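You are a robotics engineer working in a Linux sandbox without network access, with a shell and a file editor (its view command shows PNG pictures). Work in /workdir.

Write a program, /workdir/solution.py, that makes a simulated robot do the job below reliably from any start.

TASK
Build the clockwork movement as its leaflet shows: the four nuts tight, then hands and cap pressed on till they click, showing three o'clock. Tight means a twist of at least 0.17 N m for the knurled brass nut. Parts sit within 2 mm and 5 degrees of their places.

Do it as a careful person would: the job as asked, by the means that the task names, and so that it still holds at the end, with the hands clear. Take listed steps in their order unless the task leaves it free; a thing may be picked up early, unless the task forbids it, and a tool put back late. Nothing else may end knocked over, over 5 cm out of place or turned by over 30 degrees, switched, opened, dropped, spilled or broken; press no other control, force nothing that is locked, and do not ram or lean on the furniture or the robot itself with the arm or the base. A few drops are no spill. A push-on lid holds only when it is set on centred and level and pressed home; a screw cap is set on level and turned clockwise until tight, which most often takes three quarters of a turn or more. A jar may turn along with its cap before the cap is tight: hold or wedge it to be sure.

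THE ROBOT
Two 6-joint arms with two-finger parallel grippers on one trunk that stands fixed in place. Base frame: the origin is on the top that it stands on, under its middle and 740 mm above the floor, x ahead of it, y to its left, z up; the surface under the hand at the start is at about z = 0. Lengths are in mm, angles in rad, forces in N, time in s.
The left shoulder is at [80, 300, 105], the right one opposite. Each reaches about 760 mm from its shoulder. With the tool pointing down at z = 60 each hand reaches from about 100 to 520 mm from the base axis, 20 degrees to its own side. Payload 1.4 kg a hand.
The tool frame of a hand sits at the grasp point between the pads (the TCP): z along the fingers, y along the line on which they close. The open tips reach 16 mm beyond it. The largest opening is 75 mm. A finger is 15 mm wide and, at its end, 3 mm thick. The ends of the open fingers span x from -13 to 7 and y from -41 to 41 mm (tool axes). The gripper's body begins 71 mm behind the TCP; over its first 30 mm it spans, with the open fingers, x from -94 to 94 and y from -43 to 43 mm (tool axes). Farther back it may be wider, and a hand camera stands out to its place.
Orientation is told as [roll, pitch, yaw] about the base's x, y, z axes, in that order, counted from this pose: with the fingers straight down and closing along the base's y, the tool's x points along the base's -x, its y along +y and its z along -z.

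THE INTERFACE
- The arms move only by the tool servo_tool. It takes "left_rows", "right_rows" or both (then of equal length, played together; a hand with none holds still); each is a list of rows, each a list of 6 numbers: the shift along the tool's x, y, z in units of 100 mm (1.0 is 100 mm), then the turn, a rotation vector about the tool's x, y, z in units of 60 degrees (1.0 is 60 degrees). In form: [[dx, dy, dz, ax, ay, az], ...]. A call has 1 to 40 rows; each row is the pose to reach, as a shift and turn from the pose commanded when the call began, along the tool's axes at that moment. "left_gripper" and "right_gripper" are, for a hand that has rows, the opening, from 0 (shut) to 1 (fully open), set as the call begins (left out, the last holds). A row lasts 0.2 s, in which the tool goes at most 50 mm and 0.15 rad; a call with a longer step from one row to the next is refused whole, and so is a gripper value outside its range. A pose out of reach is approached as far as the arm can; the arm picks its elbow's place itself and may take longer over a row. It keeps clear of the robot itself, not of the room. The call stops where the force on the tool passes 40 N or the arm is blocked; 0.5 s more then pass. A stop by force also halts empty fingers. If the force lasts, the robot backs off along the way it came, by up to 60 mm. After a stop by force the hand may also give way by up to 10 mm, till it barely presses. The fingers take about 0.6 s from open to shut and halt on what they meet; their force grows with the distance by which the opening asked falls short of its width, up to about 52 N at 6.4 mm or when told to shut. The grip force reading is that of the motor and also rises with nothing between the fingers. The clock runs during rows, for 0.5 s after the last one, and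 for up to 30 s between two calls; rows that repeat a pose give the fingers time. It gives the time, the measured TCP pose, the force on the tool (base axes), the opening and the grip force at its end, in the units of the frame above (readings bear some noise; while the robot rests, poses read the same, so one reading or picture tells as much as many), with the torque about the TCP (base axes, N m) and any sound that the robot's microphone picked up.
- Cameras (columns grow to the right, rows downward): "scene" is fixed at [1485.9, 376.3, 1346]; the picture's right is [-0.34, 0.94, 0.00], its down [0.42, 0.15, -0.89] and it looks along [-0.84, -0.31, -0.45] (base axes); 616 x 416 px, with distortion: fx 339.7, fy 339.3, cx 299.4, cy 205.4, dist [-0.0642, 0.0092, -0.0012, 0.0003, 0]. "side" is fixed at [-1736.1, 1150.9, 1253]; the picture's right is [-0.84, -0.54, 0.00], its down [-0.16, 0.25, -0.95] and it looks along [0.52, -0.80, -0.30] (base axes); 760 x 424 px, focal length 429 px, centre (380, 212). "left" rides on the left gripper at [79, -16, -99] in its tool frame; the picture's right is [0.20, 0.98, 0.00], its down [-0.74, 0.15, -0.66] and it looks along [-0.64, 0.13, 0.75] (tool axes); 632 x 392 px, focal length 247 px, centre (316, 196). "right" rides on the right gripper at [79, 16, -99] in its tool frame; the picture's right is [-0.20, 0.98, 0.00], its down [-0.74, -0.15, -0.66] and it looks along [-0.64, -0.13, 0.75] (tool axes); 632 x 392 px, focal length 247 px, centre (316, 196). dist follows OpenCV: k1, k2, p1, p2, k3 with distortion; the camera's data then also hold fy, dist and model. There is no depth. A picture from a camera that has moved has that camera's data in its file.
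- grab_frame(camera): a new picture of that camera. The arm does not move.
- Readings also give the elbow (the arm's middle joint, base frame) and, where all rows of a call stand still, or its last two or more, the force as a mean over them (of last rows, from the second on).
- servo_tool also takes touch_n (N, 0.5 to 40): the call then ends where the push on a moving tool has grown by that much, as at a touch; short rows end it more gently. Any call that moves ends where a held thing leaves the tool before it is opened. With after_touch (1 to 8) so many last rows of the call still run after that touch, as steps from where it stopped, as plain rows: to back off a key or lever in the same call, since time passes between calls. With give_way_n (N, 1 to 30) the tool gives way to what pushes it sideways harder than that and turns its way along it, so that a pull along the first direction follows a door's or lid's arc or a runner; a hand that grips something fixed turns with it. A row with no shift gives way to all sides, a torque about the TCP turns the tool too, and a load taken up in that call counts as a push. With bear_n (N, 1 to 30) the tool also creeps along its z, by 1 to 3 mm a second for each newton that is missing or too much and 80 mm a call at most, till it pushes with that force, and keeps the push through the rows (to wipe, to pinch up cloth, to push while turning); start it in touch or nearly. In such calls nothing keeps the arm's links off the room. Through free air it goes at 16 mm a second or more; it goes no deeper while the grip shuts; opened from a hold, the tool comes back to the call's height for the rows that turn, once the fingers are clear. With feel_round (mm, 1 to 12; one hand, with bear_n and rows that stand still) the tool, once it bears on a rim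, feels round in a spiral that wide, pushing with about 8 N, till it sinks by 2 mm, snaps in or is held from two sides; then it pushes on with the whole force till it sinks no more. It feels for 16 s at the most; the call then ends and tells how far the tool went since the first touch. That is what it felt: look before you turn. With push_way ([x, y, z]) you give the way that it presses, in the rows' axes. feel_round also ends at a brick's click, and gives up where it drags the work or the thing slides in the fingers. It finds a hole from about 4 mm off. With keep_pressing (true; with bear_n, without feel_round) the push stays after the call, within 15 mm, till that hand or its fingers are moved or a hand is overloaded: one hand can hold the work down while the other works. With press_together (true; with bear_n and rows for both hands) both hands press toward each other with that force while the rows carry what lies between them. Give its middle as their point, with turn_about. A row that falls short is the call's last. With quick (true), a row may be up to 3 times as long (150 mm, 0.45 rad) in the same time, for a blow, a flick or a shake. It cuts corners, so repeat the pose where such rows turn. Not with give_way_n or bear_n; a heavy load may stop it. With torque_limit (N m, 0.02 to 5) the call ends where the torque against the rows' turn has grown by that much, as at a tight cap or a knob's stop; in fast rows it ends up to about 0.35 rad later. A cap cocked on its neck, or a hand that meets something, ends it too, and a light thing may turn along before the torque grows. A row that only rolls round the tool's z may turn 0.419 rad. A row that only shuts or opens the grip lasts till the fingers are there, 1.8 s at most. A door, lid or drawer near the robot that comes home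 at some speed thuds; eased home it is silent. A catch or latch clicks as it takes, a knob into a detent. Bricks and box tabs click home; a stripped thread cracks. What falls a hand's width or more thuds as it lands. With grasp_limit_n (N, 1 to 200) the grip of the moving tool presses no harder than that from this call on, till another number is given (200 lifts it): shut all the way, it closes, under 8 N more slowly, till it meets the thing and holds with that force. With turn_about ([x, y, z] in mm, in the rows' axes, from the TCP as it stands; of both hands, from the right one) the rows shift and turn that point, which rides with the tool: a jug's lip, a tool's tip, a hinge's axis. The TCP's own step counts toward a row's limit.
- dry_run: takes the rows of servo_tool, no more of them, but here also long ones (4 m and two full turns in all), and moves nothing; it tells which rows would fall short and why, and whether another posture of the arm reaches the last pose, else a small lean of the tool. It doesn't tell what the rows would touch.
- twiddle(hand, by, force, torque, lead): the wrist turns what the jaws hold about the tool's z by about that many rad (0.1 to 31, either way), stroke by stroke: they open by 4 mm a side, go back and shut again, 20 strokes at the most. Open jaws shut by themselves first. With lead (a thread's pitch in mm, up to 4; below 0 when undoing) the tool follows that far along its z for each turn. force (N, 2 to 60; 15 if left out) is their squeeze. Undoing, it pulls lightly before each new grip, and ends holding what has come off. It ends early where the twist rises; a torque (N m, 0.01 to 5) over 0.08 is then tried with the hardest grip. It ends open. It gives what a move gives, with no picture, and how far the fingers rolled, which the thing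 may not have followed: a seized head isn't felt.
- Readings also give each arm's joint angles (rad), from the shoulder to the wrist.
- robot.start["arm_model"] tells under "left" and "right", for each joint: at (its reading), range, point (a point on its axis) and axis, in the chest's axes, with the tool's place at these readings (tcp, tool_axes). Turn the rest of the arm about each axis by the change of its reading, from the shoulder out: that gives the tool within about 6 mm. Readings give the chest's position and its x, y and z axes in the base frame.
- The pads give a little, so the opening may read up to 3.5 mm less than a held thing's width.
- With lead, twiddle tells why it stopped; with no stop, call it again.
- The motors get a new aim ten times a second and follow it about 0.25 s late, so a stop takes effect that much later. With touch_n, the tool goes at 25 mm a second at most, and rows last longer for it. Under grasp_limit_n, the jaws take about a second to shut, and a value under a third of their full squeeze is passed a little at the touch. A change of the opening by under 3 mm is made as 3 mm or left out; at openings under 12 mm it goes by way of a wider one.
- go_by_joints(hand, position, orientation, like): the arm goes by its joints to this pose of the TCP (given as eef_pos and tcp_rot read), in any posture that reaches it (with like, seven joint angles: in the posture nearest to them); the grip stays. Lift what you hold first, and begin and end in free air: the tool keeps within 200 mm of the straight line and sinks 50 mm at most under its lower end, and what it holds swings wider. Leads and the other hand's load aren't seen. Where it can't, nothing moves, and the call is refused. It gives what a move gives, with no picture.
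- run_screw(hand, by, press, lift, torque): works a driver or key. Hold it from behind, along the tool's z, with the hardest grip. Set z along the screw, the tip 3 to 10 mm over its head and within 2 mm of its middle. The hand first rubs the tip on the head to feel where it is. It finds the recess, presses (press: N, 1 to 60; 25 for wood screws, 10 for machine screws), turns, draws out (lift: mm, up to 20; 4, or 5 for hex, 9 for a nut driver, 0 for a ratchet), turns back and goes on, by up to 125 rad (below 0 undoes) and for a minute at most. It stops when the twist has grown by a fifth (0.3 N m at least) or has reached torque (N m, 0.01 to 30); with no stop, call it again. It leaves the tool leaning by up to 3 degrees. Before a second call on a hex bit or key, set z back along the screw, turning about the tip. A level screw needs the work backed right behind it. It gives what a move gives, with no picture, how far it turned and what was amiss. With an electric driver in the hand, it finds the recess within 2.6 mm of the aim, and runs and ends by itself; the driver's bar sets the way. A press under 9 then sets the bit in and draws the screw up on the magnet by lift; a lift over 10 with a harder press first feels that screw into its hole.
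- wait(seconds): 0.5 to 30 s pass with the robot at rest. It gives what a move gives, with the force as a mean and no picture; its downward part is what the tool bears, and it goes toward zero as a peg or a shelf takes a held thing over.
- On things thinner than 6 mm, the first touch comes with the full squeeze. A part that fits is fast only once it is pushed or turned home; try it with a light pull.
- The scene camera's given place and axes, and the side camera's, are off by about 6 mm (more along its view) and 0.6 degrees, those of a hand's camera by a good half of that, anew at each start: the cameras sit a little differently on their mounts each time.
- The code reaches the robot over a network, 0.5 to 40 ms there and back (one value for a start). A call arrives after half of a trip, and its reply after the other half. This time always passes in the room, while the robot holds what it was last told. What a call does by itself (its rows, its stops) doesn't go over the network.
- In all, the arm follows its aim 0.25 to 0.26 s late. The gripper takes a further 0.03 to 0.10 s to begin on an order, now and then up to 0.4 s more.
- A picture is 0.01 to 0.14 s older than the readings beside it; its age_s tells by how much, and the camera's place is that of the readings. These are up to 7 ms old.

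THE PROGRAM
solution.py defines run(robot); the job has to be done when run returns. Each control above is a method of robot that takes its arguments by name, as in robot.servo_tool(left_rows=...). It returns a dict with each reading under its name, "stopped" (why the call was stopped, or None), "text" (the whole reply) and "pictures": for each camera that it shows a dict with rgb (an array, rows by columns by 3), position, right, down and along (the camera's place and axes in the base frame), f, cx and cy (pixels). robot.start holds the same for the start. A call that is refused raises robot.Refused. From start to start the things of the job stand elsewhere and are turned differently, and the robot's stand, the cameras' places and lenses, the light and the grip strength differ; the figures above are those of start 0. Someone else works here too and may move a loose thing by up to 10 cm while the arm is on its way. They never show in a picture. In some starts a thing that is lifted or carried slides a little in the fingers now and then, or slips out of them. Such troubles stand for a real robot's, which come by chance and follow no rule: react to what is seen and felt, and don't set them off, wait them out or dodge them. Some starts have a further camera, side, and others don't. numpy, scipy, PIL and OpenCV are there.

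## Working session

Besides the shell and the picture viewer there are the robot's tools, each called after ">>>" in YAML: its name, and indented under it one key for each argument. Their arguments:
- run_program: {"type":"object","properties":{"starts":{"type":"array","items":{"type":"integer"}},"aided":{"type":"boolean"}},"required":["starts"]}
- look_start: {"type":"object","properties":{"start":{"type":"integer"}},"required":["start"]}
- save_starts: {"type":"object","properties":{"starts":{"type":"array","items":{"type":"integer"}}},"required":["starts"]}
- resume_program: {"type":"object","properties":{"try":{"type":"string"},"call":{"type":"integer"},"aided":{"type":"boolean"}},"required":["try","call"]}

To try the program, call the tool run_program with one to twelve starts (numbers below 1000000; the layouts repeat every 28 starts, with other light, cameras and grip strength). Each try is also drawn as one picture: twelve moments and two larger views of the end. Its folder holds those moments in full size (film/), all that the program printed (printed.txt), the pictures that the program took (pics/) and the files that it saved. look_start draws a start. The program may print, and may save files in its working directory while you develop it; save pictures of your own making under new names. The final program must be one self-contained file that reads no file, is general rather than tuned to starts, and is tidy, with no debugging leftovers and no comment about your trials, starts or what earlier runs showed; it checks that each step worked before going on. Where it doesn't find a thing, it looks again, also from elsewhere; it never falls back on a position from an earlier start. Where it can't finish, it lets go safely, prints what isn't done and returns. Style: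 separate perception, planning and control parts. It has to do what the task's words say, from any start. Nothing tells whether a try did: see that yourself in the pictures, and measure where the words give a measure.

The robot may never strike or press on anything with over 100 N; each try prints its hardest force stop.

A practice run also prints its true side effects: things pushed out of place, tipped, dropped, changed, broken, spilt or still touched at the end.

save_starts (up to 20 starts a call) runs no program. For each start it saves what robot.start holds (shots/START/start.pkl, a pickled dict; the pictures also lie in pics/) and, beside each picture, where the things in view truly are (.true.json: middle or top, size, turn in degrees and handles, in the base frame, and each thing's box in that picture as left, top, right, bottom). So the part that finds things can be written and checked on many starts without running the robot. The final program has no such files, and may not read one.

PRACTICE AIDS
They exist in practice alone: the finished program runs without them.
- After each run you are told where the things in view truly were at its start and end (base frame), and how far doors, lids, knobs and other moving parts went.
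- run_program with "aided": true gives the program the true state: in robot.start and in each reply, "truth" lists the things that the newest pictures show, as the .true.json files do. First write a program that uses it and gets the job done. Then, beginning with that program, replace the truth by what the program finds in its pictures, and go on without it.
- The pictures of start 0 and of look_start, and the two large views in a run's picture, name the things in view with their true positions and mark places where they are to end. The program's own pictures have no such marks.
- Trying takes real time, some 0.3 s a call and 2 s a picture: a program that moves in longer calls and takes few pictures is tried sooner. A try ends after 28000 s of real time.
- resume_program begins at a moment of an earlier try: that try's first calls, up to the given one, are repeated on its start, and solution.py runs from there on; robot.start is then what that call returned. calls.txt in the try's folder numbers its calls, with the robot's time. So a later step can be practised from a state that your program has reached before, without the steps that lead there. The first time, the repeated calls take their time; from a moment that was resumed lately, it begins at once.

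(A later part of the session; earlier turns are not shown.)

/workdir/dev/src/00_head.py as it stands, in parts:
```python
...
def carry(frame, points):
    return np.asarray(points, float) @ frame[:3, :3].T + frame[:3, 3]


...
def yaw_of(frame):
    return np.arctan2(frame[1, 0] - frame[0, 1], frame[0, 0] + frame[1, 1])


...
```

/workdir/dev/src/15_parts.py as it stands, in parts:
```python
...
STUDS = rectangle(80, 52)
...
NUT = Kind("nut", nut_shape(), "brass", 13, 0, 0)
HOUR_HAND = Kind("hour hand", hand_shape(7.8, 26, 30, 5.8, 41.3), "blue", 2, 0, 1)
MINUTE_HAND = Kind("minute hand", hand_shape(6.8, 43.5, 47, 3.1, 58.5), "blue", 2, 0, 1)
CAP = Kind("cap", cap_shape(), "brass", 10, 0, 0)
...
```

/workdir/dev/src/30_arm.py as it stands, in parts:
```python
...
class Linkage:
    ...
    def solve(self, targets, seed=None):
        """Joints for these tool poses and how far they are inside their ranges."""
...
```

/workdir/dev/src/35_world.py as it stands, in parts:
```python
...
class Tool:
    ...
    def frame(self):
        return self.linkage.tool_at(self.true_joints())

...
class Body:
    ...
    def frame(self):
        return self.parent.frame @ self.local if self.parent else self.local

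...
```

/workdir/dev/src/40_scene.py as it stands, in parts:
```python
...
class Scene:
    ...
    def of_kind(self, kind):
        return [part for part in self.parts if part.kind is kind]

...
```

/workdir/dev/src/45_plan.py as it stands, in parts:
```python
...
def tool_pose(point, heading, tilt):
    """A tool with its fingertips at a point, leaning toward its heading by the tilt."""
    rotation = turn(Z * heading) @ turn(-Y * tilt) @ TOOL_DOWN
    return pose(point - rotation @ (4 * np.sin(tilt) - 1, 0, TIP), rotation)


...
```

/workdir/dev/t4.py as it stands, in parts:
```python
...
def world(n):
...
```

```bash
cd /workdir/dev; cat src/40_scene.py src/45_plan.py
```

```text
# =============================================================================
# Perception: finding and following the parts
# =============================================================================

WORK_AREA = np.array([[60.0, -420.0], [560.0, 470.0]])
GRID = 1.5


class Shot:
    """A picture from a hand that has not moved since."""

    def __init__(self, hand, data):
        self.hand, self.picture, self.opening = hand, Picture(data), hand.opening
        self.mask_gripper()

    def paint(self, mask, points):
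        seen = carry(inverse(self.hand.camera.frame), points)
        pixels = self.picture.project(seen[seen[:, 2] > 8]).clip(-3000, 3000)
        if len(pixels) > 2:
            cv2.fillConvexPoly(mask, cv2.convexHull(np.rint(pixels).astype(np.int32)), 1)

    def mask_gripper(self):
        mask = np.zeros_like(self.picture.blind)
        for hull in gripper_hulls(self.opening):
            self.paint(mask, carry(self.hand.tool.frame, hull))
        self.picture.blind = cv2.dilate(mask, np.ones((5, 5)))


def colour_map(picture, colour):
    """How much each pixel looks like brass, blued steel or white enamel, from 0 to 1."""
    rgb = picture.rgb.astype(np.float32) + 4
    red, green, blue = np.moveaxis(rgb / rgb.sum(-1, keepdims=True), -1, 0)
    if colour == "brass":
        return np.clip((green - blue - 0.11) / 0.14, 0, 1)
    if colour == "blue":
        return np.clip((blue - red + 0.08) / 0.3, 0, 1)
    return np.clip(rgb.min(-1) / 90 - 0.9, 0, 1)


def stencils(kind):
    """For each yaw, the part's face and a band round it, as masks on the grid."""
    half = int((kind.radius + 8) / GRID)
    x, y = np.meshgrid(*[np.arange(-half, half + 1) * GRID] * 2)
    gap = kind.shape.distance(np.stack([x, y, np.full_like(x, kind.face - 0.45)], -1))
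    masks = np.float32(gap < 0), np.float32((gap > 2.5) & (gap < 8))
    period = 2 * np.pi / max(kind.symmetry, 1)
    count = int(np.ceil(period * min(kind.radius, 55) / 7)) if kind.symmetry and kind is not DIAL else 1
    for yaw in np.arange(count) * period / count:
        spin = cv2.getRotationMatrix2D((half, half), -np.degrees(yaw), 1)
        yield yaw, [cv2.warpAffine(mask, spin, mask.shape) / mask.sum() for mask in masks]


def candidates(picture, camera, kind, rest, taken, area):
    """Likely poses of a part that lies flat at this height, by its colour and outline."""
    low = np.maximum(area[0], camera[:2, 3] - 330) - kind.radius
    high = np.minimum(area[1], camera[:2, 3] + 330) + kind.radius
    if np.any(high - low < 2 * kind.radius + 10):
        return []
    x, y = np.meshgrid(np.arange(low[0], high[0], GRID), np.arange(low[1], high[1], GRID))
    points = np.stack([x, y, np.full_like(x, rest + kind.face)], -1)
    seen = carry(inverse(camera), points)
    pixels = picture.project(seen).clip(-9, 9999)
    valid = np.float32(picture.sees(pixels) & (picture.read(taken, pixels) == 0) & (seen[..., 2] > 40))
    colour = picture.read(colour_map(picture, kind.colour), pixels) * valid
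    best, yaws = np.zeros(x.shape), np.zeros(x.shape)
    for yaw, masks in stencils(kind):
        (face, face_seen), (band, band_seen) = [
            [cv2.filter2D(image, -1, mask, borderType=cv2.BORDER_CONSTANT) for image in (colour, valid)]
            for mask in masks]
        score = face / (face_seen + 0.02) - band / (band_seen + 0.02)
        score *= (face_seen > 0.7) & (band_seen > 0.55)
        yaws[score > best] = yaw
        best = np.maximum(best, score)
    best[np.any((points[..., :2] < area[0]) | (points[..., :2] > area[1]), axis=-1)] = 0
    found = []
    while len(found) < 5 and best.max() > 0.25:
        peak = np.unravel_index(best.argmax(), best.shape)
        found.append((best[peak], flat(x[peak], y[peak], rest, yaws[peak])))
        best[np.hypot(x - x[peak], y - y[peak]) < kind.radius + 6] = 0
    return found


class Scene:
    """The parts of the kit and what the hand cameras tell about them."""

    ON_TABLE = spread((40, 40, 0.3), (0.003, 0.003, 0.3))

    def __init__(self, belief):
        self.belief = belief
        self.parts = [Body(belief, kind, np.eye(4), np.zeros((6, 6))) for kind in KIT]

    def of_kind(self, kind):
        return [part for part in self.parts if part.kind is kind]

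    @property
    def known(self):
        return [part for part in self.parts if part.sightings]

    def calibrate_mount(self, shot):
        """Learns how the camera sits on the gripper from its view of the open fingers."""
        tool, camera = shot.hand.tool, shot.hand.camera
        slopes, shot.picture.blind[:] = relative_slopes(tool, camera), 0
        fit = self.sight(shot, open_fingers_shape(shot.opening), 50, tool.frame,
                              self.belief.doubt(slopes) + spread(1, 0.002), [], 25)
        if fit.support > 0.5:
            self.belief.learn(slopes, fit.information, fit.pull)
        shot.mask_gripper()
        return fit.support > 0.5

    def sight(self, shot, shape, size, frame, search, others, reach):
        camera = shot.hand.camera.frame
        fit = fit_shape(shot.picture, camera, shape, frame, search, others, reach)
        if shape is DIAL.shape and fit.support > 0.4:
            offset, count = turn_of_numerals(shot.picture, camera, fit.frame)
            about_axis = np.r_[0, 0, 0, fit.frame[:3, 2]]
            trust = count / 0.012 ** 2
            fit.information += trust * np.outer(about_axis, about_axis)
            fit.pull += trust * about_axis * (about_axis @ twist_between(frame, fit.frame) + offset)
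        ray = frame[:3, 3] - camera[:3, 3]
        blur = 0.08 + 0.15 * np.linalg.norm(ray) / shot.picture.focal
        noise = spread(blur, blur / size)
        noise[:3, :3] += np.outer(ray, ray) * (blur / size) ** 2
        fit.blur(noise)
        return fit

    def sight_part(self, shot, part, search, reach):
        eye, frame = shot.hand.camera.frame[:3, 3], part.frame
        ray, others = frame[:3, 3] - eye, []
        for other in self.known:
            other_frame = other.frame
            offset = other_frame[:3, 3] - eye
            aside = np.linalg.norm(offset - np.clip(offset @ ray / (ray @ ray), 0, 1) * ray)
            if other is not part and aside < other.kind.bulk + part.kind.bulk:
                others.append((other.kind.shape, other_frame))
        return self.sight(shot, part.kind.shape, part.kind.radius, frame, search, others, reach)

    def in_view(self, shot, part):
        """The share of a part that lies in the picture, near enough to be measured."""
        seen = carry(inverse(shot.hand.camera.frame) @ part.frame, part.kind.skin)
        near = (seen[:, 2] > 25) & (np.linalg.norm(seen, axis=1) < 300 + part.kind.radius)
        return np.mean(near & shot.picture.sees(shot.picture.project(seen)))

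    def observe(self, shot, part):
        """Measures a part where it is expected. Tells whether it was there."""
        for _ in range(3):
            slopes = relative_slopes(part, shot.hand.camera)
            doubt = self.belief.doubt(slopes)
            fit = self.sight_part(shot, part, 1.5 * doubt + spread(0.7, 0.004), 14)
            part.last = fit, fit.surprise(doubt)
            if fit.support < 0.42 or fit.count < 20 or fit.surprise(doubt) > 45:
                return False
            if self.absorb(part, slopes, fit):
                break
        return True

    def absorb(self, part, slopes, fit):
        """Takes a fit in. After a long step the doubt stays, for a second look."""
        covariance = self.belief.covariance.copy()
        twist = slopes @ self.belief.learn(slopes, fit.information, fit.pull)
        part.sightings += 1
        if np.linalg.norm(twist[:3]) < 8 and np.linalg.norm(twist[3:5]) < 0.02:
            return True
        self.belief.covariance = covariance
        return False

    def search(self, shot, part, rest=None, area=WORK_AREA):
        """Looks all over a picture for a part that lies flat. Tells whether it is there."""
        kind, camera, picture = part.kind, shot.hand.camera, shot.picture
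        before = part.state()
        taken = np.zeros(picture.blind.shape, np.uint8)
        for other in self.known:
            if other is not part and other.kind.colour == kind.colour:
                shot.paint(taken, carry(other.frame, other.kind.skin))
        trials = []
        for score, frame in candidates(picture, camera.frame, kind, kind.rest if rest is None else rest,
                                       taken, area):
            yaws = [0, np.pi] if kind is BACK_PLATE else [0]
            if kind is DIAL:
                yaws = {angle_of_twelve(picture, camera.frame, frame)} - {None}
            for yaw in yaws:
                part.reset(None, frame @ flat(0, 0, 0, yaw), self.ON_TABLE)
                ray = unit(frame[:3, 3] - camera.frame[:3, 3])
                hint = np.zeros((6, 6))
                hint[:3, :3], hint[5, 5] = (np.eye(3) - np.outer(ray, ray)) / 3 ** 2, 1 / 0.07 ** 2
                doubt = self.belief.doubt(relative_slopes(part, camera)) + spread(0.7, 0.004)
                fit = self.sight_part(shot, part, np.linalg.inv(np.linalg.inv(doubt) + hint), 20)
                trials.append((fit.support + 0.3 * score, score, part.local, fit))
        self.trials = trials
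        trials = [t for t in trials if t[0] > 0.66 and t[3].support > 0.45 and t[3].count >= 20]
        if not trials:
            part.restore(before)
            return False
        _, _, frame, fit = max(trials, key=lambda trial: trial[0])
        part.reset(None, frame, self.ON_TABLE)
        if not self.absorb(part, relative_slopes(part, camera), fit):
            self.observe(shot, part)
        return True
# =============================================================================
# Planning: grips and routes
# =============================================================================

def tool_pose(point, heading, tilt):
    """A tool with its fingertips at a point, leaning toward its heading by the tilt."""
    rotation = turn(Z * heading) @ turn(-Y * tilt) @ TOOL_DOWN
    return pose(point - rotation @ (4 * np.sin(tilt) - 1, 0, TIP), rotation)


def box(x, y, z):
    return np.array([(a, b, c) for a in x for b in y for c in z], float)


def gripper_solids(opening):
    """The corners and the face planes of the convex pieces of a gripper."""
    pieces = [box((-94, 20), (-46, 46), (-130, -71)), box((20, 96), (-42, 42), (-125, -80)),
              box((-64, 14), (-opening / 2 - 26, opening / 2 + 26), (-71, -52))]
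    for side in (1, -1):
        tip, knee, root = finger_corners(opening, side)
        pieces += [np.r_[tip + (0, 0, TIP - FINGER[0][0]), knee], np.r_[knee, root]]
    planes = [np.unique(ConvexHull(piece).equations.round(5), axis=0) for piece in pieces]
    return np.concatenate(pieces), planes


@dataclass
class Grip:
    tool: np.ndarray     # the tool's pose in the part's frame
    seat: np.ndarray     # the part's pose on the thing that takes it
    score: float


class Planner:
    """Finds tool poses and routes that the arms reach and that keep off the parts."""

    def __init__(self, scene):
        self.scene = scene

    def obstacles(self, without=()):
        parts = [part for part in self.scene.known if part not in without]
        return np.concatenate([np.c_[carry(part.frame, part.kind.balls[:, :3]), part.kind.balls[:, 3]]
                               for part in parts] + [np.array([[0, 0, -999, 0]])])

    @staticmethod
    def clearance(tools, opening, obstacles, load=None):
        """How far a gripper at these poses, and its load (kind, pose in the tool), keep off."""
        corners, planes = gripper_solids(opening)
        gaps = []
        for tool in tools:
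            points = carry(inverse(tool), obstacles[:, :3])
            near = np.linalg.norm(points - (0, 0, -60), axis=1) < 150
            gap = 50.0
            for faces in planes:
                outside = (points[near] @ faces[:, :3].T + faces[:, 3]).max(1) - obstacles[near, 3]
                gap = outside.min(initial=gap)
            if load:
                kind, held = load
                points = carry(inverse(held), points)
                near = np.linalg.norm(points, axis=1) < kind.bulk + 25
                gap = (kind.shape.distance(points[near]) - obstacles[near, 3]).min(initial=gap)
            gaps.append(min(gap, carry(tool, corners)[:, 2].min() + 10))
        return np.array(gaps)

    @staticmethod
    def raised(linkage, joints, height):
        """A posture with the tool so much higher, leaning outward as little as it can."""
        tool = linkage.tool_at(joints)
        outward = np.r_[unit(tool[:2, 3] - linkage.base), 0]
        tools = [nudged(tool, np.r_[Z * height, np.cross(outward, Z) * lean])
                 for lean in np.arange(0, 0.9, 0.07)]
        postures, margins = linkage.solve(tools, joints)
        return postures[np.argmax(np.minimum(margins, 0.04))]

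    def route(self, hand, goal, opening, without=()):
        """Postures that lead to a goal posture over the things in between."""
        linkage, start = hand.linkage, hand.tool.true_joints()
        obstacles = self.obstacles([hand.held, *without])
        load = (hand.held.kind, hand.held.local) if hand.held else None
        ends = self.clearance(linkage.tool_at([start, goal]), opening, obstacles, load)
        heights = (0, 20, 45, 75, 115)
        ups = [[self.raised(linkage, end, height) if height else end for height in heights]
               for end in (start, goal)]
        best = -np.inf, None
        for a, b in sorted(np.ndindex(5, 5), key=sum):
            corners = [start, ups[0][a], ups[1][b], goal]
            lengths = [np.abs(q - p).max() for p, q in zip(corners, corners[1:])]
            tools = linkage.tool_at(np.concatenate([
                np.linspace(p, q, 2 + int(length / 0.04))
                for p, q, length in zip(corners, corners[1:], lengths)]))
            wanted = 18.0
            for end, gap in zip(tools[[0, -1]], ends):
                aside = np.linalg.norm(tools[:, :2, 3] - end[:2, 3], axis=1)
                aside += 60 * np.linalg.norm(tools[:, :3, :3] - end[:3, :3], axis=(1, 2))
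                wanted = np.minimum(wanted, gap - 2 + 0.2 * aside)
            spare = (self.clearance(tools, opening, obstacles, load) - wanted).min()
            if spare > best[0]:
                best = spare, corners[1:]
            if spare >= 0:
                break
        self.spare = best[0]
        return best[1]

    def choose_grip(self, hand, part, holds, opening, lift, base, seats, entry):
        """The best way to take a part and set it on one of these seats of a base frame.

        A hold is a point of the part for the fingertips and a heading, in its frame.
        """
        linkage, frame = hand.linkage, part.frame
        grips = np.array([tool_pose(point, heading, tilt) for point, heading in holds
                          for tilt in np.arange(0, 0.75, 0.08)])
        tilts = np.arccos(-grips[:, 2, 2])

        def ease(frames, height, wanted):
            tools = frames @ grips[wanted]
            joints, margin = linkage.solve([tools, pose(Z * height) @ tools])
            result = np.full(len(grips), -np.inf)
            margin = margin.min(0)
            result[wanted] = np.where(margin > 0.02, 30 * np.minimum(margin, 0.14)
                                      - 0.8 * np.abs(joints[0, :, 5]), -np.inf)
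            return result

        taking = ease(frame, lift, np.ones(len(grips), bool))
        reachable = np.isfinite(taking)
        if not reachable.any():
            return None
        bounds = np.array([taking + ease(base @ seat, entry, reachable) - 9 * tilts for seat in seats])
        around, others, best = self.obstacles(), self.obstacles([part]), None
        for index in np.argsort(-bounds, axis=None)[:300]:
            k, n = np.unravel_index(index, bounds.shape)
            if bounds[k, n] == -np.inf or best and best.score >= bounds[k, n] + 9:
                break
            gaps = []
            for start, height, obstacles in ((frame, lift, others), (base @ seats[k], entry, others)):
                tools = [shifted(start @ grips[n], Z * z) for z in np.linspace(0, height, 4)]
                gaps.append(self.clearance(tools, opening, obstacles).min())
            score = bounds[k, n] + min(*gaps, 9) + 3 * min(min(gaps) - 3, 0)
            if best is None or score > best.score:
                best = Grip(grips[n], seats[k], score)
                best.note = dict(gaps=np.round(gaps, 1), tilt=tilts[n].round(2), bound=bounds[k, n].round(1))
        return best
```

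```bash
cd /workdir/dev; cat src/50_hand.py x_job.py x1.py x2.py hook.py lg.sh
```

```text
# =============================================================================
# Control: one arm with its gripper and camera
# =============================================================================

class Hand:
    """Moves a tool to true poses. Its aim is kept as joints, in the readings' terms."""

    # Friction leaves the joints behind their aims by an amount that depends on the way
    # they came, so a precise pose is always entered from above with this run-up.
    RUN_UP = np.array([12, 0, 0, 0, 20, 20]) * 1e-3
    RUN_UP_HEIGHT = 7.0

    def __init__(self, robot, side, belief):
        self.robot, self.side = robot, side
        self.linkage = Linkage(robot.start, side)
        self.tool = Tool(belief, self.linkage)
        self.read(robot.start)
        self.lead = np.zeros(6)
        self.aim = self.tool.joints.copy()
        self.held = None
        data = robot.start["pictures"][side]
        camera = pose(data["position"], Rotation.from_matrix(
            np.c_[data["right"], data["down"], data["along"]]).as_matrix())
        mount = inverse(self.linkage.tool_at(self.tool.joints)) @ camera
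        self.camera = Body(belief, None, mount, spread(3.2, 0.004), self.tool)

    def reading(self, name):
        return np.array(self.reply[f"{self.side}_{name}"])

    def read(self, reply):
        """Takes the joints from both their own readings and the tool's."""
        self.reply = reply
        rotation = Rotation.from_euler("xyz", self.reading("tcp_rot")).as_matrix() @ TOOL_DOWN
        joints = self.reading("joint angles")[Linkage.TURNING]
        tool, motion = self.linkage.motion(joints)
        excess = twist_between(tool, pose(self.reading("eef_pos"), rotation))
        gain = motion.T @ np.linalg.inv(motion @ motion.T + spread(0.15, 1e-3) / 0.5e-3 ** 2)
        self.tool.follow(joints + gain @ excess)
        self.opening = float(self.reading("width"))

    def shoot(self):
        return Shot(self, self.robot.grab_frame(camera=self.side)["pictures"][self.side])

    @property
    def posture(self):
        """The true joints that the arm is aimed at."""
        return self.aim - self.lead + self.tool.deviation(self.tool.loads)

    @property
    def goal(self):
        return self.linkage.tool_at(self.posture)

    def aim_for(self, posture):
        return self.tool.as_read(posture) + self.lead

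    def play(self, aims, opening=None, **options):
        """Sends rows of aims. Tells whether they ran to their end."""
        if opening is not None:
            options[f"{self.side}_gripper"] = float(np.clip(opening / FULL_OPENING, 0, 1))
        for first in range(0, len(aims), 40):
            path = np.array([self.aim, *aims[first:first + 40]])
            tools = self.linkage.tool_at(path)
            rows = [np.r_[step[:3, 3] / 100, rotvec(step[:3, :3]) * 3 / np.pi].tolist()
                    for step in inverse(tools[0]) @ tools[1:]]
            self.read(self.robot.servo_tool(**{f"{self.side}_rows": rows}, **options))
            if self.reply["stopped"] or any("out of reach" in key for key in self.reply):
                self.aim = self.aim_after_stop(path)
                return False
            self.aim = path[-1]
        return True

    def aim_after_stop(self, path):
        """After a touch the aim lies on its path, abreast of the tool; else at the tool."""
        if "row's line" not in str(self.reply["stopped"]):
            return self.tool.joints.copy()
        aims = np.concatenate([np.linspace(a, b, 30) for a, b in zip(path, path[1:])])
        offsets = self.linkage.tool_at(aims)[:, :3, 3] - self.reading("eef_pos")
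        return aims[np.linalg.norm(offsets, axis=1).argmin()]

    def follow(self, postures, speed=30.0, **options):
        """Goes through true postures, easing in and out; speed is in mm a row."""
        corners = np.array([self.posture, *postures])
        fine = np.concatenate([np.linspace(a, b, 12, endpoint=False)
                               for a, b in zip(corners, corners[1:])] + [corners[-1:]])
        tools = self.linkage.tool_at(fine)
        shifts = np.linalg.norm(np.diff(tools[:, :3, 3], axis=0), axis=1)
        turns = np.linalg.norm(np.diff(tools[:, :3, :3], axis=0), axis=(1, 2)) / np.sqrt(2)
        way = np.r_[0, np.cumsum(np.maximum(shifts / speed, turns / min(0.11, speed / 150)))]
        count = int(np.ceil(1.2 * way[-1])) + 1
        share = np.arange(1, count + 1) / count
        marks = (share - 0.2 * np.sin(2 * np.pi * share) / (2 * np.pi)) * way[-1]
        steps = np.transpose([np.interp(marks, way, joint) for joint in fine.T])
        return self.play([self.aim_for(step) for step in [*steps, steps[-1]]], **options)

    def line_to(self, target, speed=12.0, **options):
        """Moves the tool straight to a true pose."""
        start = self.goal
        twist = twist_between(start, target)
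        count = 1 + int(max(np.linalg.norm(twist[:3]) / 15, np.linalg.norm(twist[3:]) / 0.1))
        poses = [nudged(start, twist * k / count) for k in range(1, count + 1)]
        return self.follow(self.linkage.solve(poses, self.posture)[0], speed, **options)

    def rise(self, height, speed=12.0, **options):
        return self.line_to(shifted(self.goal, Z * height), speed, **options)

    def miss(self, target, probe):
        """How far a point of the tool is from where a target pose would bring it."""
        return carry(self.tool.frame, probe) - carry(target, probe)

    def settle(self, target, probe=(0, 0, TIP), tolerance=0.6):
        """Brings a point of the tool precisely to its place in a target pose."""
        posture, above = self.linkage.solve([target, shifted(target, Z * self.RUN_UP_HEIGHT)],
                                            self.posture)[0]
        run_up = above - posture + self.RUN_UP
        for gain in (0.9, 0.6, 0.5, 0.5, 0.5, 0.0):
            aim = self.aim_for(posture)
            way = np.linspace(self.aim, aim + run_up, 2 + int(np.abs(aim - self.aim).max() / 0.04))
            if not self.play([*way[1:], *(aim + run_up * share for share in (1, 0.66, 0.33, 0, 0))]):
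                return False
            miss = self.miss(target, probe)
            self.misses.append(miss)
            if np.linalg.norm(miss[:2]) < tolerance and abs(miss[2]) < 2 * tolerance:
                return True
            self.lead += gain * (self.aim - self.tool.joints - self.lead)
        return False
    misses = []

    def grip(self, opening, rows=3, **options):
        return self.play([self.aim] * rows, opening, **options)
LOOKOUTS = {"left": [(0, 0.3, 1.35, 1.3, 1.57, 0), (0.35, -0.35, 1.9, 1.4, 1.45, 0.2), (0.5, -0.3, 1.85, 1.2, 1.3, 1.25),
                     (0.15, 0.2, 1.35, 1.4, 1.2, 0.65), (-0.15, -0.05, 1.75, 1.05, 1.2, 0.75)],
            "right": [(0, 0.3, 1.35, 1.3, 1.57, 0), (0.05, -0.3, 1.85, 1.35, 1.6, 0), (0.2, -0.4, 1.95, 1.3, 1.6, -1.45),
                      (0.9, -0.1, 1.6, 1.4, 1.65, -0.15), (0.85, 0.05, 1.7, 1.05, 1.25, 1.7)]}
PARK = (0, -0.35, 1.9, 1.4, 1.5, 0)
class Job:
    def __init__(self, robot):
        self.robot, self.belief = robot, Belief()
        self.hands = {side: Hand(robot, side, self.belief) for side in ("left", "right")}
        self.scene = Scene(self.belief)
        self.planner = Planner(self.scene)
        self.plate = self.scene.parts[0]
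        for side, hand in self.hands.items():
            self.scene.calibrate_mount(Shot(hand, robot.start["pictures"][side]))

    def look(self, hand, wanted=(), only=None):
        shot, scene, msg, seen = hand.shoot(), self.scene, [], []
        for part in sorted(scene.known, key=lambda p: -p.kind.radius):
            if scene.in_view(shot, part) > 0.3 and (only is None or part in only):
                before = part.local
                ok = scene.observe(shot, part)
                msg.append('%s%s %.2f/%d/%.0f' % ('' if ok else '!!', part.kind.name[:6], part.last[0].support, part.last[0].count, part.last[1]))
                if ok: seen.append(part)
        for part in scene.parts:
            if not part.sightings and part.kind in wanted and scene.search(shot, part):
                msg.append('+' + part.kind.name); seen.append(part)
        log('  look', self.robot.n, hand.side, ' | '.join(msg))
        overlay_shot(scene, shot, 'o%03d' % self.robot.n)
        return seen

    def survey(self):
        for side in ('left', 'right'):
            hand = self.hands[side]
            for k, posture in enumerate(LOOKOUTS[side]):
                hand.follow([np.array(posture)], opening=0 if k else 75)
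                if k:
                    self.look(hand, [BACK_PLATE] + WHEELS * (self.plate.sightings > 0) if side == 'left' else [BACK_PLATE, FRONT_PLATE, DIAL] + KIT[8:] * (k > 1))
            hand.follow([np.array(PARK)])

    def travel(self, hand, target, opening=None):
        goal, margin = hand.linkage.solve(target)
        route = self.planner.route(hand, goal, hand.opening if opening is None else opening)
        ok = hand.follow(route, opening=opening)
        if ok: hand.lead += 0.7 * (hand.aim - hand.tool.joints - hand.lead)
        log('  travel', self.robot.n, ok, 'margin %.2f spare %.1f' % (margin, self.planner.spare), tw(twist_between(target, hand.tool.frame)))

    def settle(self, hand, target, probe=(0, 0, TIP), **kw):
        hand.misses = []; ok = hand.settle(target, probe, **kw)
        log('  settle', self.robot.n, ok, *[m.round(1) for m in hand.misses], 'lead', (hand.lead * 1000).round())

    def fetch(self, hand, part, g, opening, above, lift):
        self.travel(hand, shifted(part.frame @ g.tool, Z * above), opening)
        self.look(hand)
        self.settle(hand, shifted(part.frame @ g.tool, Z * (above - 8)), tolerance=1.0)
        hand.rise(8 - above, 6)
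        log('  at grip', tw(twist_between(part.frame @ g.tool, hand.tool.frame)), hand.reply['stopped'])
        before = hand.tool.frame
        hand.grip(0); log('  grip w', hand.opening, 'moved', tw(twist_between(before, hand.tool.frame)))
        part.hand_over(hand.tool, spread(1.0, (0.02, 0.02, 0.06))); hand.held = part
        hand.rise(lift, 6); log('  lifted F', hand.reading('contact_force'), 'w', hand.opening)
        before = part.frame; self.look(hand); log('  held change', tw(twist_between(before, part.frame)), 'in tool', tw(twist_between(inverse(g.tool), part.local)))

    def rep(self, tag, hand, part, g):
        e = twist_between(self.plate.frame @ g.seat, part.frame)
        log(' ', tag, self.robot.n, 't %.1f' % hand.reply['time_s'], tw(e), 'F', hand.reading('contact_force'), 'w', hand.opening, str(hand.reply['stopped'])[:17], [(k, v) for k, v in hand.reply.items() if k not in KEYS and k[:4] not in ('left', 'righ', 'stop')])
        return e

    def thread(self, hand, g, entry):
        part = hand.held
        seat = lambda z: shifted(self.plate.frame @ g.seat, Z * z) @ inverse(part.local)
        self.travel(hand, seat(entry + 11))
        for attempt in range(4):
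            self.look(hand); self.settle(hand, seat(entry + 3), part.local[:3, 3])
            hand.rise(-11, 3)
            if self.rep('entry', hand, part, g)[2] < entry - 4: return True
            hand.rise(12)
        raise RuntimeError('no entry')

    def release(self, hand, opening, lift):
        part = hand.held; before = hand.tool.frame
        part.hand_over(self.plate, spread(0.7, (0.01, 0.01, 0.04))); hand.held = None
        hand.grip(opening); log('  released, moved', tw(twist_between(before, hand.tool.frame)))
        hand.rise(lift); self.look(hand)

    def wheel(self, k):
        log(k.name); hand = self.hands['left']; part = self.scene.of_kind(k)[0]; entry = (ARBOR_TOP if k is WHEELS[1] else PIN_TOP) - PLATE_TOP - 2
        seats = [flat(*PINS[k.name], PLATE_TOP + 2, a * 2 * np.pi / k.symmetry) for a in range(k.symmetry)]
        g = self.grip = self.planner.choose_grip(hand, part, around(max(36, k.face + 4.5)), 26, 32, self.plate.frame, seats, entry + 11); log(g.note)
        self.fetch(hand, part, g, 28, 32, 32)
        self.thread(hand, g, entry)
        hand.rise(-(entry - 8) + 4, 5, touch_n=10); self.rep('down', hand, part, g)
        hand.rise(-9, 3)
        e = self.rep('seat', hand, part, g)
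        if e[2] > 3: raise RuntimeError('jam')
        self.release(hand, 26, entry - 15); self.rep('end', hand, part, g)

    def park(self, hand): hand.follow(self.planner.route(hand, np.array(PARK), hand.opening))

    def front(self):
        log('front'); hand = self.hands['right']; part = self.scene.of_kind(FRONT_PLATE)[0]; entry = ARBOR_TOP - PILLAR_TOP
        g = self.grip = self.planner.choose_grip(hand, part, around(5.2), 34, 25, self.plate.frame, [flat(0, 0, PILLAR_TOP, a) for a in (0, np.pi)], entry + 11); log(g.note)
        self.fetch(hand, part, g, 38, 26, 25); save_state(self, 'fplift')
        self.thread(hand, g, entry); save_state(self, 'fpin')
KEYS = ['stopped', 'text', 'time_s', 'chest position', 'chest axes', 'head pan, tilt', 'taken', 'pictures', 'arm_model', 'truth']
def around(z, n=24): return [(np.array([0, 0, z]), h) for h in np.arange(n) * 2 * np.pi / n]
def run(robot):
    job = Job(Spy(robot)); job.survey(); save_state(job, 'survey')
    try:
        for k in WHEELS:
            job.wheel(k); save_state(job, k.name.split()[0])
        job.hands['left'].follow(job.planner.route(job.hands['left'], np.array(PARK), 26)); save_state(job, 'wheels')
    finally: finish(job)
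def run(robot):
    job = load_state('/workdir/runs/016_start8/ck_nuton.pkl', robot)
    try:
        hand = job.hands['left']; part = hand.held; g = job.grip; L = hand.linkage
        hand.rise(4, 3); job.rep('up', hand, part, g)
        axis = (job.plate.frame @ g.seat)[:3, 3]
        bearing = np.arctan2(*(axis[:2] - L.base)[::-1])
        def at(turn_, z): return tool_pose(axis + Z * z, bearing + turn_, 0) @ pose((-1, 0, 0))
        def swing(a, b, z, **kw):
            n = int(abs(b - a) / 0.13) + 1
            q, m = L.solve([at(t, z) for t in np.linspace(a, b, n + 1)[1:]])
            return hand.play([hand.aim_for(p) for p in q], **kw)
        def st(tag):
            tip = carry(hand.tool.frame, (0, 0, TIP)) - axis
            log(' ', tag, job.robot.n, 't %.1f' % hand.reply['time_s'], 'tip', tip.round(1), 'yaw %.2f' % wrap(yaw_of(hand.tool.frame @ pose(rotation=TOOL_DOWN)) - bearing), 'F', hand.reading('contact_force'), 'M', hand.reading('moment'), 'w', hand.opening, str(hand.reply['stopped'])[:90], [(k, v) for k, v in hand.reply.items() if k not in KEYS and k[:4] not in ('left', 'righ', 'stop')])
            return tip[2]
        z = st('start'); a = 0.6
        for k in range(12):
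            ok = swing(a, -1.2, z - 2.5, torque_limit=0.2); z1 = st('turned')
            a = wrap(yaw_of(hand.goal @ pose(rotation=TOOL_DOWN)) - bearing)
            hand.grip(34); swing(a, 1.2, z1 + 0.5); a = 1.2; st('back')
            if k % 2 or not ok:
                shot = hand.shoot(); overlay_shot(job.scene, shot, 'n%d' % k)
                f = job.scene.sight_part(shot, part, spread(2.5, 0.01), 14); log('   nut seen', tw(twist_between(job.plate.frame @ g.seat, f.frame)), round(f.support, 2))
            if not ok: break
            hand.grip(0); z = st('shut')
    finally: finish(job)

# ---------------------------------------------------------------- development harness
import pickle, time, sys, glob, traceback
np.set_printoptions(precision=2, suppress=True, linewidth=220)
class Spy:
    def __init__(s, robot, n=0):
        s._r = robot; s.start = robot.start; s.Refused = robot.Refused; s.n = n; s.log = []
    def __getattr__(s, name):
        f = getattr(s._r, name)
        def call(**kw):
            r = f(**kw); s.n += 1
            s.log.append((s.n, name, kw, {k: v for k, v in r.items() if k != 'pictures'}))
            return r
        return call
class _P(pickle.Pickler):
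    def persistent_id(s, o):
        if isinstance(o, Spy): return ('robot', '')
        if isinstance(o, Kind): return ('kind', o.name)
        if isinstance(o, (Shot,)): return ('none', '')
        if isinstance(o, dict) and 'pictures' in o: return ('reply', {k: v for k, v in o.items() if k != 'pictures'})
        if isinstance(o, type) and globals().get(o.__name__) is o and o.__module__ == Kind.__module__: return ('class', o.__name__)
def _new(c): return object.__new__(c)
def _red(s, o):
    if type(o).__module__ == Kind.__module__ and hasattr(o, '__dict__') and not isinstance(o, type): return (object.__new__, (type(o),), o.__dict__)
    return NotImplemented
_P.reducer_override = _red
def save_state(job, name):
    with open('ck_%s.pkl' % name, 'wb') as f: _P(f).dump((job.robot.n, job))
    log('CKPT', name, 'call', job.robot.n)
def load_state(path, robot):
    spy = Spy(robot) if robot else None
    class U(pickle.Unpickler):
        def persistent_load(s, p):
            return {'robot': lambda: spy, 'kind': lambda: [k for k in KIT if k.name == p[1]][0], 'none': lambda: None, 'reply': lambda: p[1], 'class': lambda: globals()[p[1]]}[p[0]]()
    n, job = U(open(path, 'rb')).load()
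    if spy: spy.n = n
    return job
_LOG = []
def log(*a):
    _LOG.append(' '.join(str(x) for x in a))
    with open('log.txt', 'a') as f: f.write(_LOG[-1] + '\n')
def tw(t): return '[%5.1f %5.1f %5.1f |%5.1f %5.1f %5.1f]' % (*t[:3], *np.degrees(t[3:]))
def overlay_shot(scene, shot, name):
    im = cv2.resize(shot.picture.rgb, None, fx=2, fy=2, interpolation=cv2.INTER_CUBIC); cam = shot.hand.camera.frame
    for k, p in enumerate(scene.known):
        o = trace(shot.picture, cam, p.kind.shape, p.frame, [(q.kind.shape, q.frame) for q in scene.known if q is not p and np.linalg.norm(q.frame[:3, 3] - p.frame[:3, 3]) < q.kind.bulk + p.kind.bulk + 50])
        for x, y in np.rint(o.pixels * 2 + 0.5).astype(int): im[y, x] = im[y, x - 1] = im[y - 1, x] = [(0, 255, 255), (255, 0, 255), (0, 255, 0), (255, 0, 0)][scene.parts.index(p) % 4]
    cv2.imwrite(name + '.jpg', im[::-1, ::-1, ::-1], [cv2.IMWRITE_JPEG_QUALITY, 92])
def finish(job):
    pickle.dump(job.robot.log, open('calls.pkl', 'wb'))
#!/bin/bash
cd /workdir/runs; d=$(ls -dt 0* | head -1); echo $d; cat $d/log.txt
```

```bash
cd /workdir; ls; ls runs | tail -30; ls runs/018_start8; cat runs/018_start8/log.txt | cut -c1-220 | tail -30; cat dev/use.py; cat dev/t4.py
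```

```text
dev
pics
runs
shots
solution.py
start0
003_start4
004_start4
005_start4
006_start4
007_start4
009_start0
009_start1
009_start12
009_start15
009_start19
009_start23
009_start6
009_start8
010_start8
011_start8
012_start8
013_start8
014_start8
015_start8
016_start8
017_start8
018_start8
calls.pkl
calls.txt
film
film.png
log.txt
n1.jpg
n11.jpg
n3.jpg
n5.jpg
n7.jpg
n9.jpg
pics
printed.txt
solution.py
   nut seen [ -0.1   0.6   7.8 | -0.5   0.4  37.2] 0.61
  shut 186 t 341.2 tip [-1.   0.8 11.5] yaw 1.20 F [ 0.3 -1.7  0.1] M [ 0.02 -0.01 -0.01] w 23.7 None []
  turned 187 t 345.6 tip [-0.6  0.3 11.7] yaw -1.19 F [ 2.7 -2.8  4.2] M [0.17 0.31 0.05] w 23.7 None []
  back 189 t 351.2 tip [-0.4  0.7 12.1] yaw 1.20 F [-1.   0.6 -0.5] M [-0.01 -0.05 -0.03] w 33.7 None []
  shut 190 t 352.5 tip [-0.5  0.6 11.9] yaw 1.20 F [-0.2 -1.   0. ] M [0.04 0.02 0.  ] w 23.3 None []
  turned 191 t 356.8 tip [-1.   0.2 11.9] yaw -1.19 F [ 0.6 -0.7  2.6] M [0.06 0.1  0.05] w 23.3 None []
  back 193 t 362.4 tip [-0.8  1.  13.1] yaw 1.19 F [ 0.8 -0.9  0.3] M [ 0.01  0.04 -0.02] w 34.4 None []
   nut seen [ -0.2   0.7   7.3 | -0.3   0.1  37.2] 0.57
  shut 195 t 363.9 tip [-1.   0.5 13. ] yaw 1.20 F [-0.2 -1.4  0.5] M [ 0.03  0.04 -0.04] w 23.7 None []
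  turned 196 t 368.3 tip [-0.4  0.8 13. ] yaw -1.19 F [ 1.6 -2.5  2. ] M [0.07 0.01 0.03] w 23.7 None []
  back 198 t 373.9 tip [-0.8  0.1 13.8] yaw 1.19 F [ 0.9 -2.4  0.9] M [ 0.05  0.   -0.01] w 33.7 None []
  shut 199 t 375.2 tip [-0.7  0.6 13.6] yaw 1.19 F [ 0.  -1.2  0.6] M [ 0.15  0.   -0.04] w 23.3 None []
  turned 200 t 379.5 tip [-0.7  0.4 13.3] yaw -1.19 F [0.4 0.5 2.1] M [-0.02  0.    0.1 ] w 23.3 None []
  back 202 t 385.2 tip [-0.4  0.4 13.8] yaw 1.20 F [ 0.5 -0.9  0.1] M [ 0.02  0.   -0.04] w 34.0 None []
   nut seen [ -0.4   1.1   6.3 | -0.3   0.3  37.4] 0.6
  shut 204 t 386.7 tip [-0.6  1.  13.5] yaw 1.20 F [-0.3  0.   0.2] M [-0.03  0.01  0.01] w 23.7 None []
  turned 205 t 391.0 tip [-1.   0.2 13.4] yaw -1.19 F [-0.5  1.9 -0.8] M [-0.1   0.11  0.06] w 23.7 None []
  back 207 t 396.7 tip [-0.5  0.1 13.6] yaw 1.20 F [ 0.5 -0.1  0.2] M [ 0.01 -0.02 -0.03] w 33.7 None []
  shut 208 t 398.0 tip [-0.6  0.6 13.7] yaw 1.20 F [-0.3 -0.6  0.1] M [ 0.05 -0.05 -0.01] w 23.3 None []
  turned 209 t 402.3 tip [-0.6  0.9 13.4] yaw -1.18 F [0.6 1.4 0.1] M [-0.11 -0.07  0.06] w 23.3 None []
  back 211 t 407.9 tip [-0.4  0.4 13.3] yaw 1.19 F [ 1.1 -2.   0.9] M [ 0.05 -0.01 -0.03] w 34.0 None []
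   nut seen [ -0.2   1.0   5.6 | -0.1   0.6  37.2] 0.58
  shut 213 t 409.5 tip [-0.7  0.5 12.7] yaw 1.20 F [ 0.6 -0.7  0.2] M [-0.03 -0.01  0.02] w 23.7 None []
  turned 214 t 413.8 tip [-0.7 -0.1 12.7] yaw -1.19 F [ 1.9 -0.7  2.5] M [0.08 0.21 0.03] w 23.7 None []
  back 216 t 419.4 tip [-0.5  0.3 12.9] yaw 1.20 F [ 0.1  0.  -0.1] M [ 0.03 -0.02 -0.05] w 33.7 None []
  shut 217 t 420.7 tip [-0.4  0.8 12.9] yaw 1.20 F [ 0.2 -1.   0.2] M [ 0.16  0.07 -0.06] w 23.3 None []
  turned 218 t 425.1 tip [-1.1 -0.5 12.8] yaw -1.19 F [ 1.8 -3.5  2.8] M [0.23 0.2  0.07] w 23.3 None []
  back 220 t 430.7 tip [-1.2  0.2 13. ] yaw 1.20 F [ 1.9 -1.  -0.4] M [ 0.   -0.03 -0.03] w 34.0 None []
   nut seen [ -0.8   0.2   5.7 | -0.1   0.7  37.5] 0.6
  shut 222 t 432.2 tip [-1.3  0.6 12.7] yaw 1.20 F [-0.2 -2.  -0.4] M [ 0.18  0.03 -0.01] w 23.7 None []
import glob,pickle,sys,json
for _f in sorted(glob.glob('/workdir/dev/src/*.py')): exec(compile(open(_f).read(),_f,'exec'),globals())
np.set_printoptions(precision=3,suppress=True,linewidth=200)
def overlay(pic,outlines,scale=3,pad=15,box=None,rot=True):
    px=np.concatenate([o.pixels for o in outlines]) if outlines else np.zeros((0,2))
    if box is None:
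        if len(px)==0: box=(0,0,632,392)
        else: box=(max(0,int(px[:,0].min())-pad),max(0,int(px[:,1].min())-pad),min(632,int(px[:,0].max())+pad),min(392,int(px[:,1].max())+pad))
    x0,y0,x1,y1=box
    if scale>20: scale=scale/max(x1-x0,y1-y0)
    im=cv2.resize(pic.rgb[y0:y1,x0:x1],None,fx=scale,fy=scale,interpolation=cv2.INTER_CUBIC)
    for k,o in enumerate(outlines):
        for p,n in zip(o.pixels,o.normals):
            c=(p-[x0,y0]+0.5)*scale-0.5; t=np.array([-n[1],n[0]])*1.5
            cv2.line(im,tuple(np.rint((c-t)*8).astype(int).tolist()),tuple(np.rint((c+t)*8).astype(int).tolist()),[(0,255,255),(255,0,255),(0,255,0),(255,0,0)][k%4],1,cv2.LINE_AA,3)
    return im[::-1,::-1].copy() if rot else im
def sheet(ims,out='/tmp/a.png',width=1700):
    rows=[[]]
    for i in ims:
        if sum(j.shape[1]+3 for j in rows[-1])+i.shape[1]>width and rows[-1]: rows.append([])
        rows[-1].append(i)
    rows=[np.hstack([np.pad(i,((0,max(j.shape[0] for j in r)-i.shape[0]),(0,3),(0,0))) for i in r]) for r in rows]
    w=max(r.shape[1] for r in rows); cv2.imwrite(out,np.vstack([np.pad(r,((0,3),(0,w-r.shape[1]),(0,0))) for r in rows])[...,::-1])
def label(im,t): cv2.putText(im,str(t),(3,14),0,0.5,(255,255,255),3); cv2.putText(im,str(t),(3,14),0,0.5,(160,0,160),1); return im
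NAMES={'back plate':'clock back plate','anchor':'blue steel anchor','front plate':'clock front plate','dial':'clock dial','nut':'knurled brass nut','hour hand':'short hour hand','minute hand':'long minute hand','cap':'domed brass cap'}
def truth(n):
    T={}
    for f in glob.glob('/workdir/shots/%d/pics/*.true.json'%(n%28)):
        for t in json.load(open(f))['things']: T[(t['name'],tuple(t['centre']))]=t
    return list(T.values())
from t2 import *
import time
st0=pickle.load(open('../runs/009_start0/survey.pkl','rb'))[0]
def world(n):
    B=Belief(); H={s:Hand(Fake(st0),s,B) for s in ('left','right')}; S=Scene(B); T=truth(n)
    used=[]
    for p in S.parts:
        c=[t for t in T if t['name']==NAMES.get(p.kind.name,p.kind.name) and not any(t is u for u in used)]
        if not c: continue
        t=c[0]; used.append(t); yaw=np.radians(t['yaw']+90*(p.kind is not HOUR_HAND))
        off={'anchor':11,'dial':-4.3,'hour hand':-17.2,'minute hand':-25.9}.get(p.kind.name,0)
        p.reset(None,flat(*t['centre'][:2],p.kind.rest,yaw)@flat(off,0,0),np.zeros((6,6))); p.sightings=1
    return B,H,S
def around(z,n=24): return [(np.array([0,0,z]),h) for h in np.arange(n)*2*np.pi/n]
if __name__=='__main__':
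  for n in map(int,sys.argv[1:]):
    B,H,S=world(n); P=Planner(S); bp=S.parts[0]; msg=[]
    for k in WHEELS:
        p=S.of_kind(k)[0]; t0=time.time()
        seats=[flat(*PINS[k.name],PLATE_TOP,a*2*np.pi/k.symmetry) for a in range(k.symmetry)]
        g=P.choose_grip(H['left'],p,around(max(k.face+4,38)),26,32,bp.frame,seats,(105 if k.name[0]=='m' else 61))
        msg.append('%s %.0f %s %.2f %.0fs'%(k.name[:5],g.score,g.note['gaps'],g.note['tilt'],time.time()-t0))
        p.reset(bp,g.seat,np.zeros((6,6)))
    p=S.of_kind(FRONT_PLATE)[0]
    g=P.choose_grip(H['right'],p,around(5),34,25,bp.frame,[flat(0,0,PILLAR_TOP,a) for a in (0,np.pi)],50)
    msg.append('fp %.0f %s %.2f'%(g.score,g.note['gaps'],g.note['tilt']) if g else 'fp NONE')
    p.reset(bp,flat(0,0,PILLAR_TOP),np.zeros((6,6)))
    p=S.of_kind(DIAL)[0]
    g=P.choose_grip(H['right'],p,[(np.r_[polar(51.8,a),3.5],a+s*np.pi/2) for a in np.radians(np.arange(15,346,15)) for s in (1,-1)],34,25,bp.frame,[flat(0,0,79.3)],48)
    msg.append('dial %.0f %s %.2f'%(g.score,g.note['gaps'],g.note['tilt']) if g else 'dial NONE')
    print(n,bp.frame[:2,3],' | '.join(msg))
```

View /workdir/start0/pics/000_scene.png

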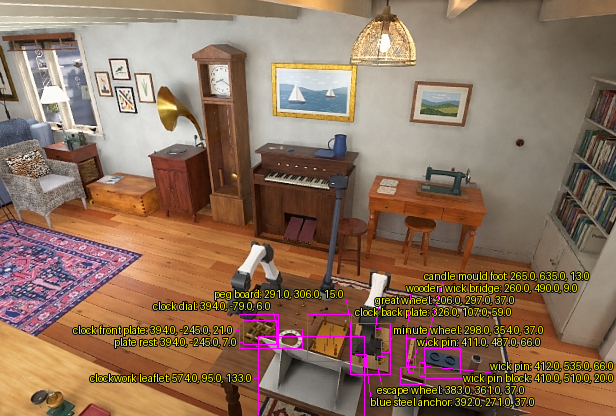

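```bash
cd /workdir/dev; cat t2.py | head -30; cat > t5.py <<'E'
from t4 import *
B,H,S=world(0)
L=H['left'].linkage
print(L.low,L.high,L.base,L.axes.round(2),L.points.round(1))
for z in (3,84,105,120):
  out=[]
  for tilt in (0,0.1,0.2,0.3,0.4,0.5,0.6,0.7):
    rs=np.arange(100,720,5.)
    T=[tool_pose(np.array([L.base[0]+r,L.base[1],z]),0,tilt) for r in rs]
    q,m=L.solve(T); ok=rs[m>0.03]; out.append('%.1f:%d-%d'%(tilt,ok.min(),ok.max()))
  print(z,*out)
for n in range(28):
    B,H,S=world(n); bp=S.parts[0]
    st=[carry(bp.frame,(*s,0))[:2] for s in STUDS]
    nuts=[p.frame[:2,3] for p in S.of_kind(NUT) if p.sightings]
    f=lambda p:'%d/%d'%tuple(np.linalg.norm(p-H[s].linkage.base) for s in ('left','right'))
    print(n,'yaw %.0f'%np.degrees(yaw_of(bp.frame)),'studs',*map(f,st),'ctr',f(bp.frame[:2,3]),'| nuts',*map(f,nuts),'| h',*[f(p.frame[:2,3]) for k in (HOUR_HAND,MINUTE_HAND,CAP) for p in S.of_kind(k) if p.sightings])
E
python t5.py
```

```text
from use import *
import time
class Fake:
    def __init__(s,st): s.start=st
def go(n,show=False):
    st,out=pickle.load(open('../runs/009_start%s/survey.pkl'%n,'rb'))
    B=Belief(); H={s:Hand(Fake(st),s,B) for s in ('left','right')}; S=Scene(B); T=truth(n); ims=[]
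    def look(sh,k,searching):
        t0=time.time(); msg=[]; ols=[]
        for p in sorted(S.known,key=lambda p:-p.kind.radius):
            if S.in_view(sh,p)>0.4:
                ok=S.observe(sh,p); msg.append('%s%s %.2f/%d/%.0f'%('' if ok else '!!',p.kind.name[:6],p.last[0].support,p.last[0].count,p.last[1]))
        for p in S.parts:
            if not p.sightings and p.kind in searching:
                ok=S.search(sh,p)
                if S.trials: msg.append('%s%s '%('+' if ok else '-',p.kind.name[:6])+' '.join('%.2f,%.2f'%(t[1],t[3].support) for t in S.trials))
        if show:
            print(k,'%.1fs'%(time.time()-t0),' | '.join(msg))
            ols=[trace(sh.picture,sh.hand.camera.frame,p.kind.shape,p.frame) for p in S.known]
            sh.picture.rgb=sh.picture.rgb.copy(); sh.picture.rgb[sh.picture.blind>0,0]|=64
            ims.append(label(overlay(sh.picture,ols,0.88,box=(0,0,632,392)),k))
        else:
            bad=[m for m in msg if m.startswith('!!')]
            if bad: print('  ',k,bad)
    big=[BACK_PLATE,FRONT_PLATE,DIAL]
    for s,h in H.items():
        sh=Shot(h,st['pictures'][s]); S.calibrate_mount(sh) or print('mount failed')
    for k,(s,rgb,q,op) in enumerate(out):
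        h=H[s]; h.tool.follow(q); h.opening=op
        d=dict(st['pictures'][s]); d['rgb']=rgb; sh=Shot(h,d)
[-2.583 -1.536  0.035 -1.536  0.035 -2.059] [3.019 2.059 3.054 1.536 3.107 2.059] [ 59.8 300. ] [[ 0.    0.   -1.  ]
 [ 0.01  1.    0.  ]
 [ 0.01  1.    0.  ]
 [ 0.01  1.    0.  ]
 [ 1.   -0.01 -0.02]
 [ 0.02  0.01  1.  ]] [[ 59.8 300.   64.1]
 [ 79.8 299.8 105. ]
 [194.2 299.  342.9]
 [446.4 297.2 350.6]
 [484.7 296.9 276. ]
 [444.6 297.  241.3]]
3 0.0:100-465 0.1:100-490 0.2:100-520 0.3:100-545 0.4:100-570 0.5:100-595 0.6:100-625 0.7:120-650
84 0.0:100-405 0.1:100-445 0.2:100-480 0.3:100-510 0.4:100-540 0.5:100-565 0.6:100-595 0.7:100-620
105 0.0:100-380 0.1:100-425 0.2:100-465 0.3:100-500 0.4:100-525 0.5:100-555 0.6:100-585 0.7:100-615
120 0.0:100-360 0.1:100-410 0.2:100-450 0.3:100-485 0.4:100-520 0.5:100-545 0.6:100-575 0.7:100-605
0 yaw -2 studs 376/573 233/498 304/402 424/492 ctr 328/486 | nuts | h
1 yaw 4 studs 315/545 192/471 282/374 377/465 ctr 283/458 | nuts | h
2 yaw -2 studs 350/544 214/476 294/378 404/461 ctr 309/459 | nuts | h
3 yaw 4 studs 359/575 225/489 306/397 414/499 ctr 319/485 | nuts | h
4 yaw 1 studs 354/564 218/486 298/391 408/484 ctr 313/476 | nuts 315/300 434/199 521/178 526/98 | h 447/263 347/318 413/255
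5 yaw 1 studs 336/550 204/478 288/381 393/468 ctr 298/463 | nuts | h
6 yaw 6 studs 349/567 222/478 308/387 409/493 ctr 315/476 | nuts | h
7 yaw 0 studs 354/572 214/497 290/401 405/490 ctr 309/484 | nuts | h
8 yaw 0 studs 381/572 241/490 316/397 432/494 ctr 336/483 | nuts 317/290 417/235 443/176 492/170 | h 420/267 364/308 285/374
9 yaw 0 studs 376/582 234/502 306/408 424/503 ctr 329/494 | nuts | h
10 yaw 2 studs 343/551 213/474 297/379 400/472 ctr 306/463 | nuts | h
11 yaw 7 studs 363/573 237/478 322/390 424/502 ctr 330/481 | nuts | h
12 yaw -2 studs 442/572 302/480 372/391 493/500 ctr 397/481 | nuts | h
13 yaw 0 studs 352/542 221/468 304/371 409/462 ctr 315/455 | nuts | h
14 yaw 5 studs 334/562 206/480 293/386 393/485 ctr 299/473 | nuts | h
15 yaw -2 studs 379/582 234/507 302/411 425/501 ctr 329/495 | nuts 432/278 | h
16 yaw 2 studs 357/568 222/487 301/393 411/490 ctr 316/479 | nuts | h
17 yaw 6 studs 379/584 247/489 327/401 436/513 ctr 341/492 | nuts | h
18 yaw 8 studs 330/557 211/468 302/377 395/483 ctr 302/466 | nuts | h
19 yaw -4 studs 400/535 264/457 340/362 454/456 ctr 359/446 | nuts | h
20 yaw 5 studs 381/584 247/491 326/402 437/513 ctr 342/493 | nuts | h
21 yaw 5 studs 317/548 195/470 286/375 380/469 ctr 286/460 | nuts | h
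22 yaw 9 studs 339/563 220/470 310/381 403/492 ctr 310/471 | nuts | h
23 yaw 1 studs 440/584 302/485 374/400 492/515 ctr 397/491 | nuts | h
24 yaw 2 studs 440/577 306/475 381/391 496/510 ctr 401/483 | nuts 597/262 577/212 | h
25 yaw -4 studs 344/543 205/482 283/381 395/457 ctr 300/459 | nuts | h
26 yaw 0 studs 336/557 200/488 281/390 390/474 ctr 295/471 | nuts 373/242 549/195 481/129 596/124 | h 409/269 348/326 367/271
27 yaw -1 studs 376/562 237/484 313/389 428/482 ctr 332/474 | nuts | h
```

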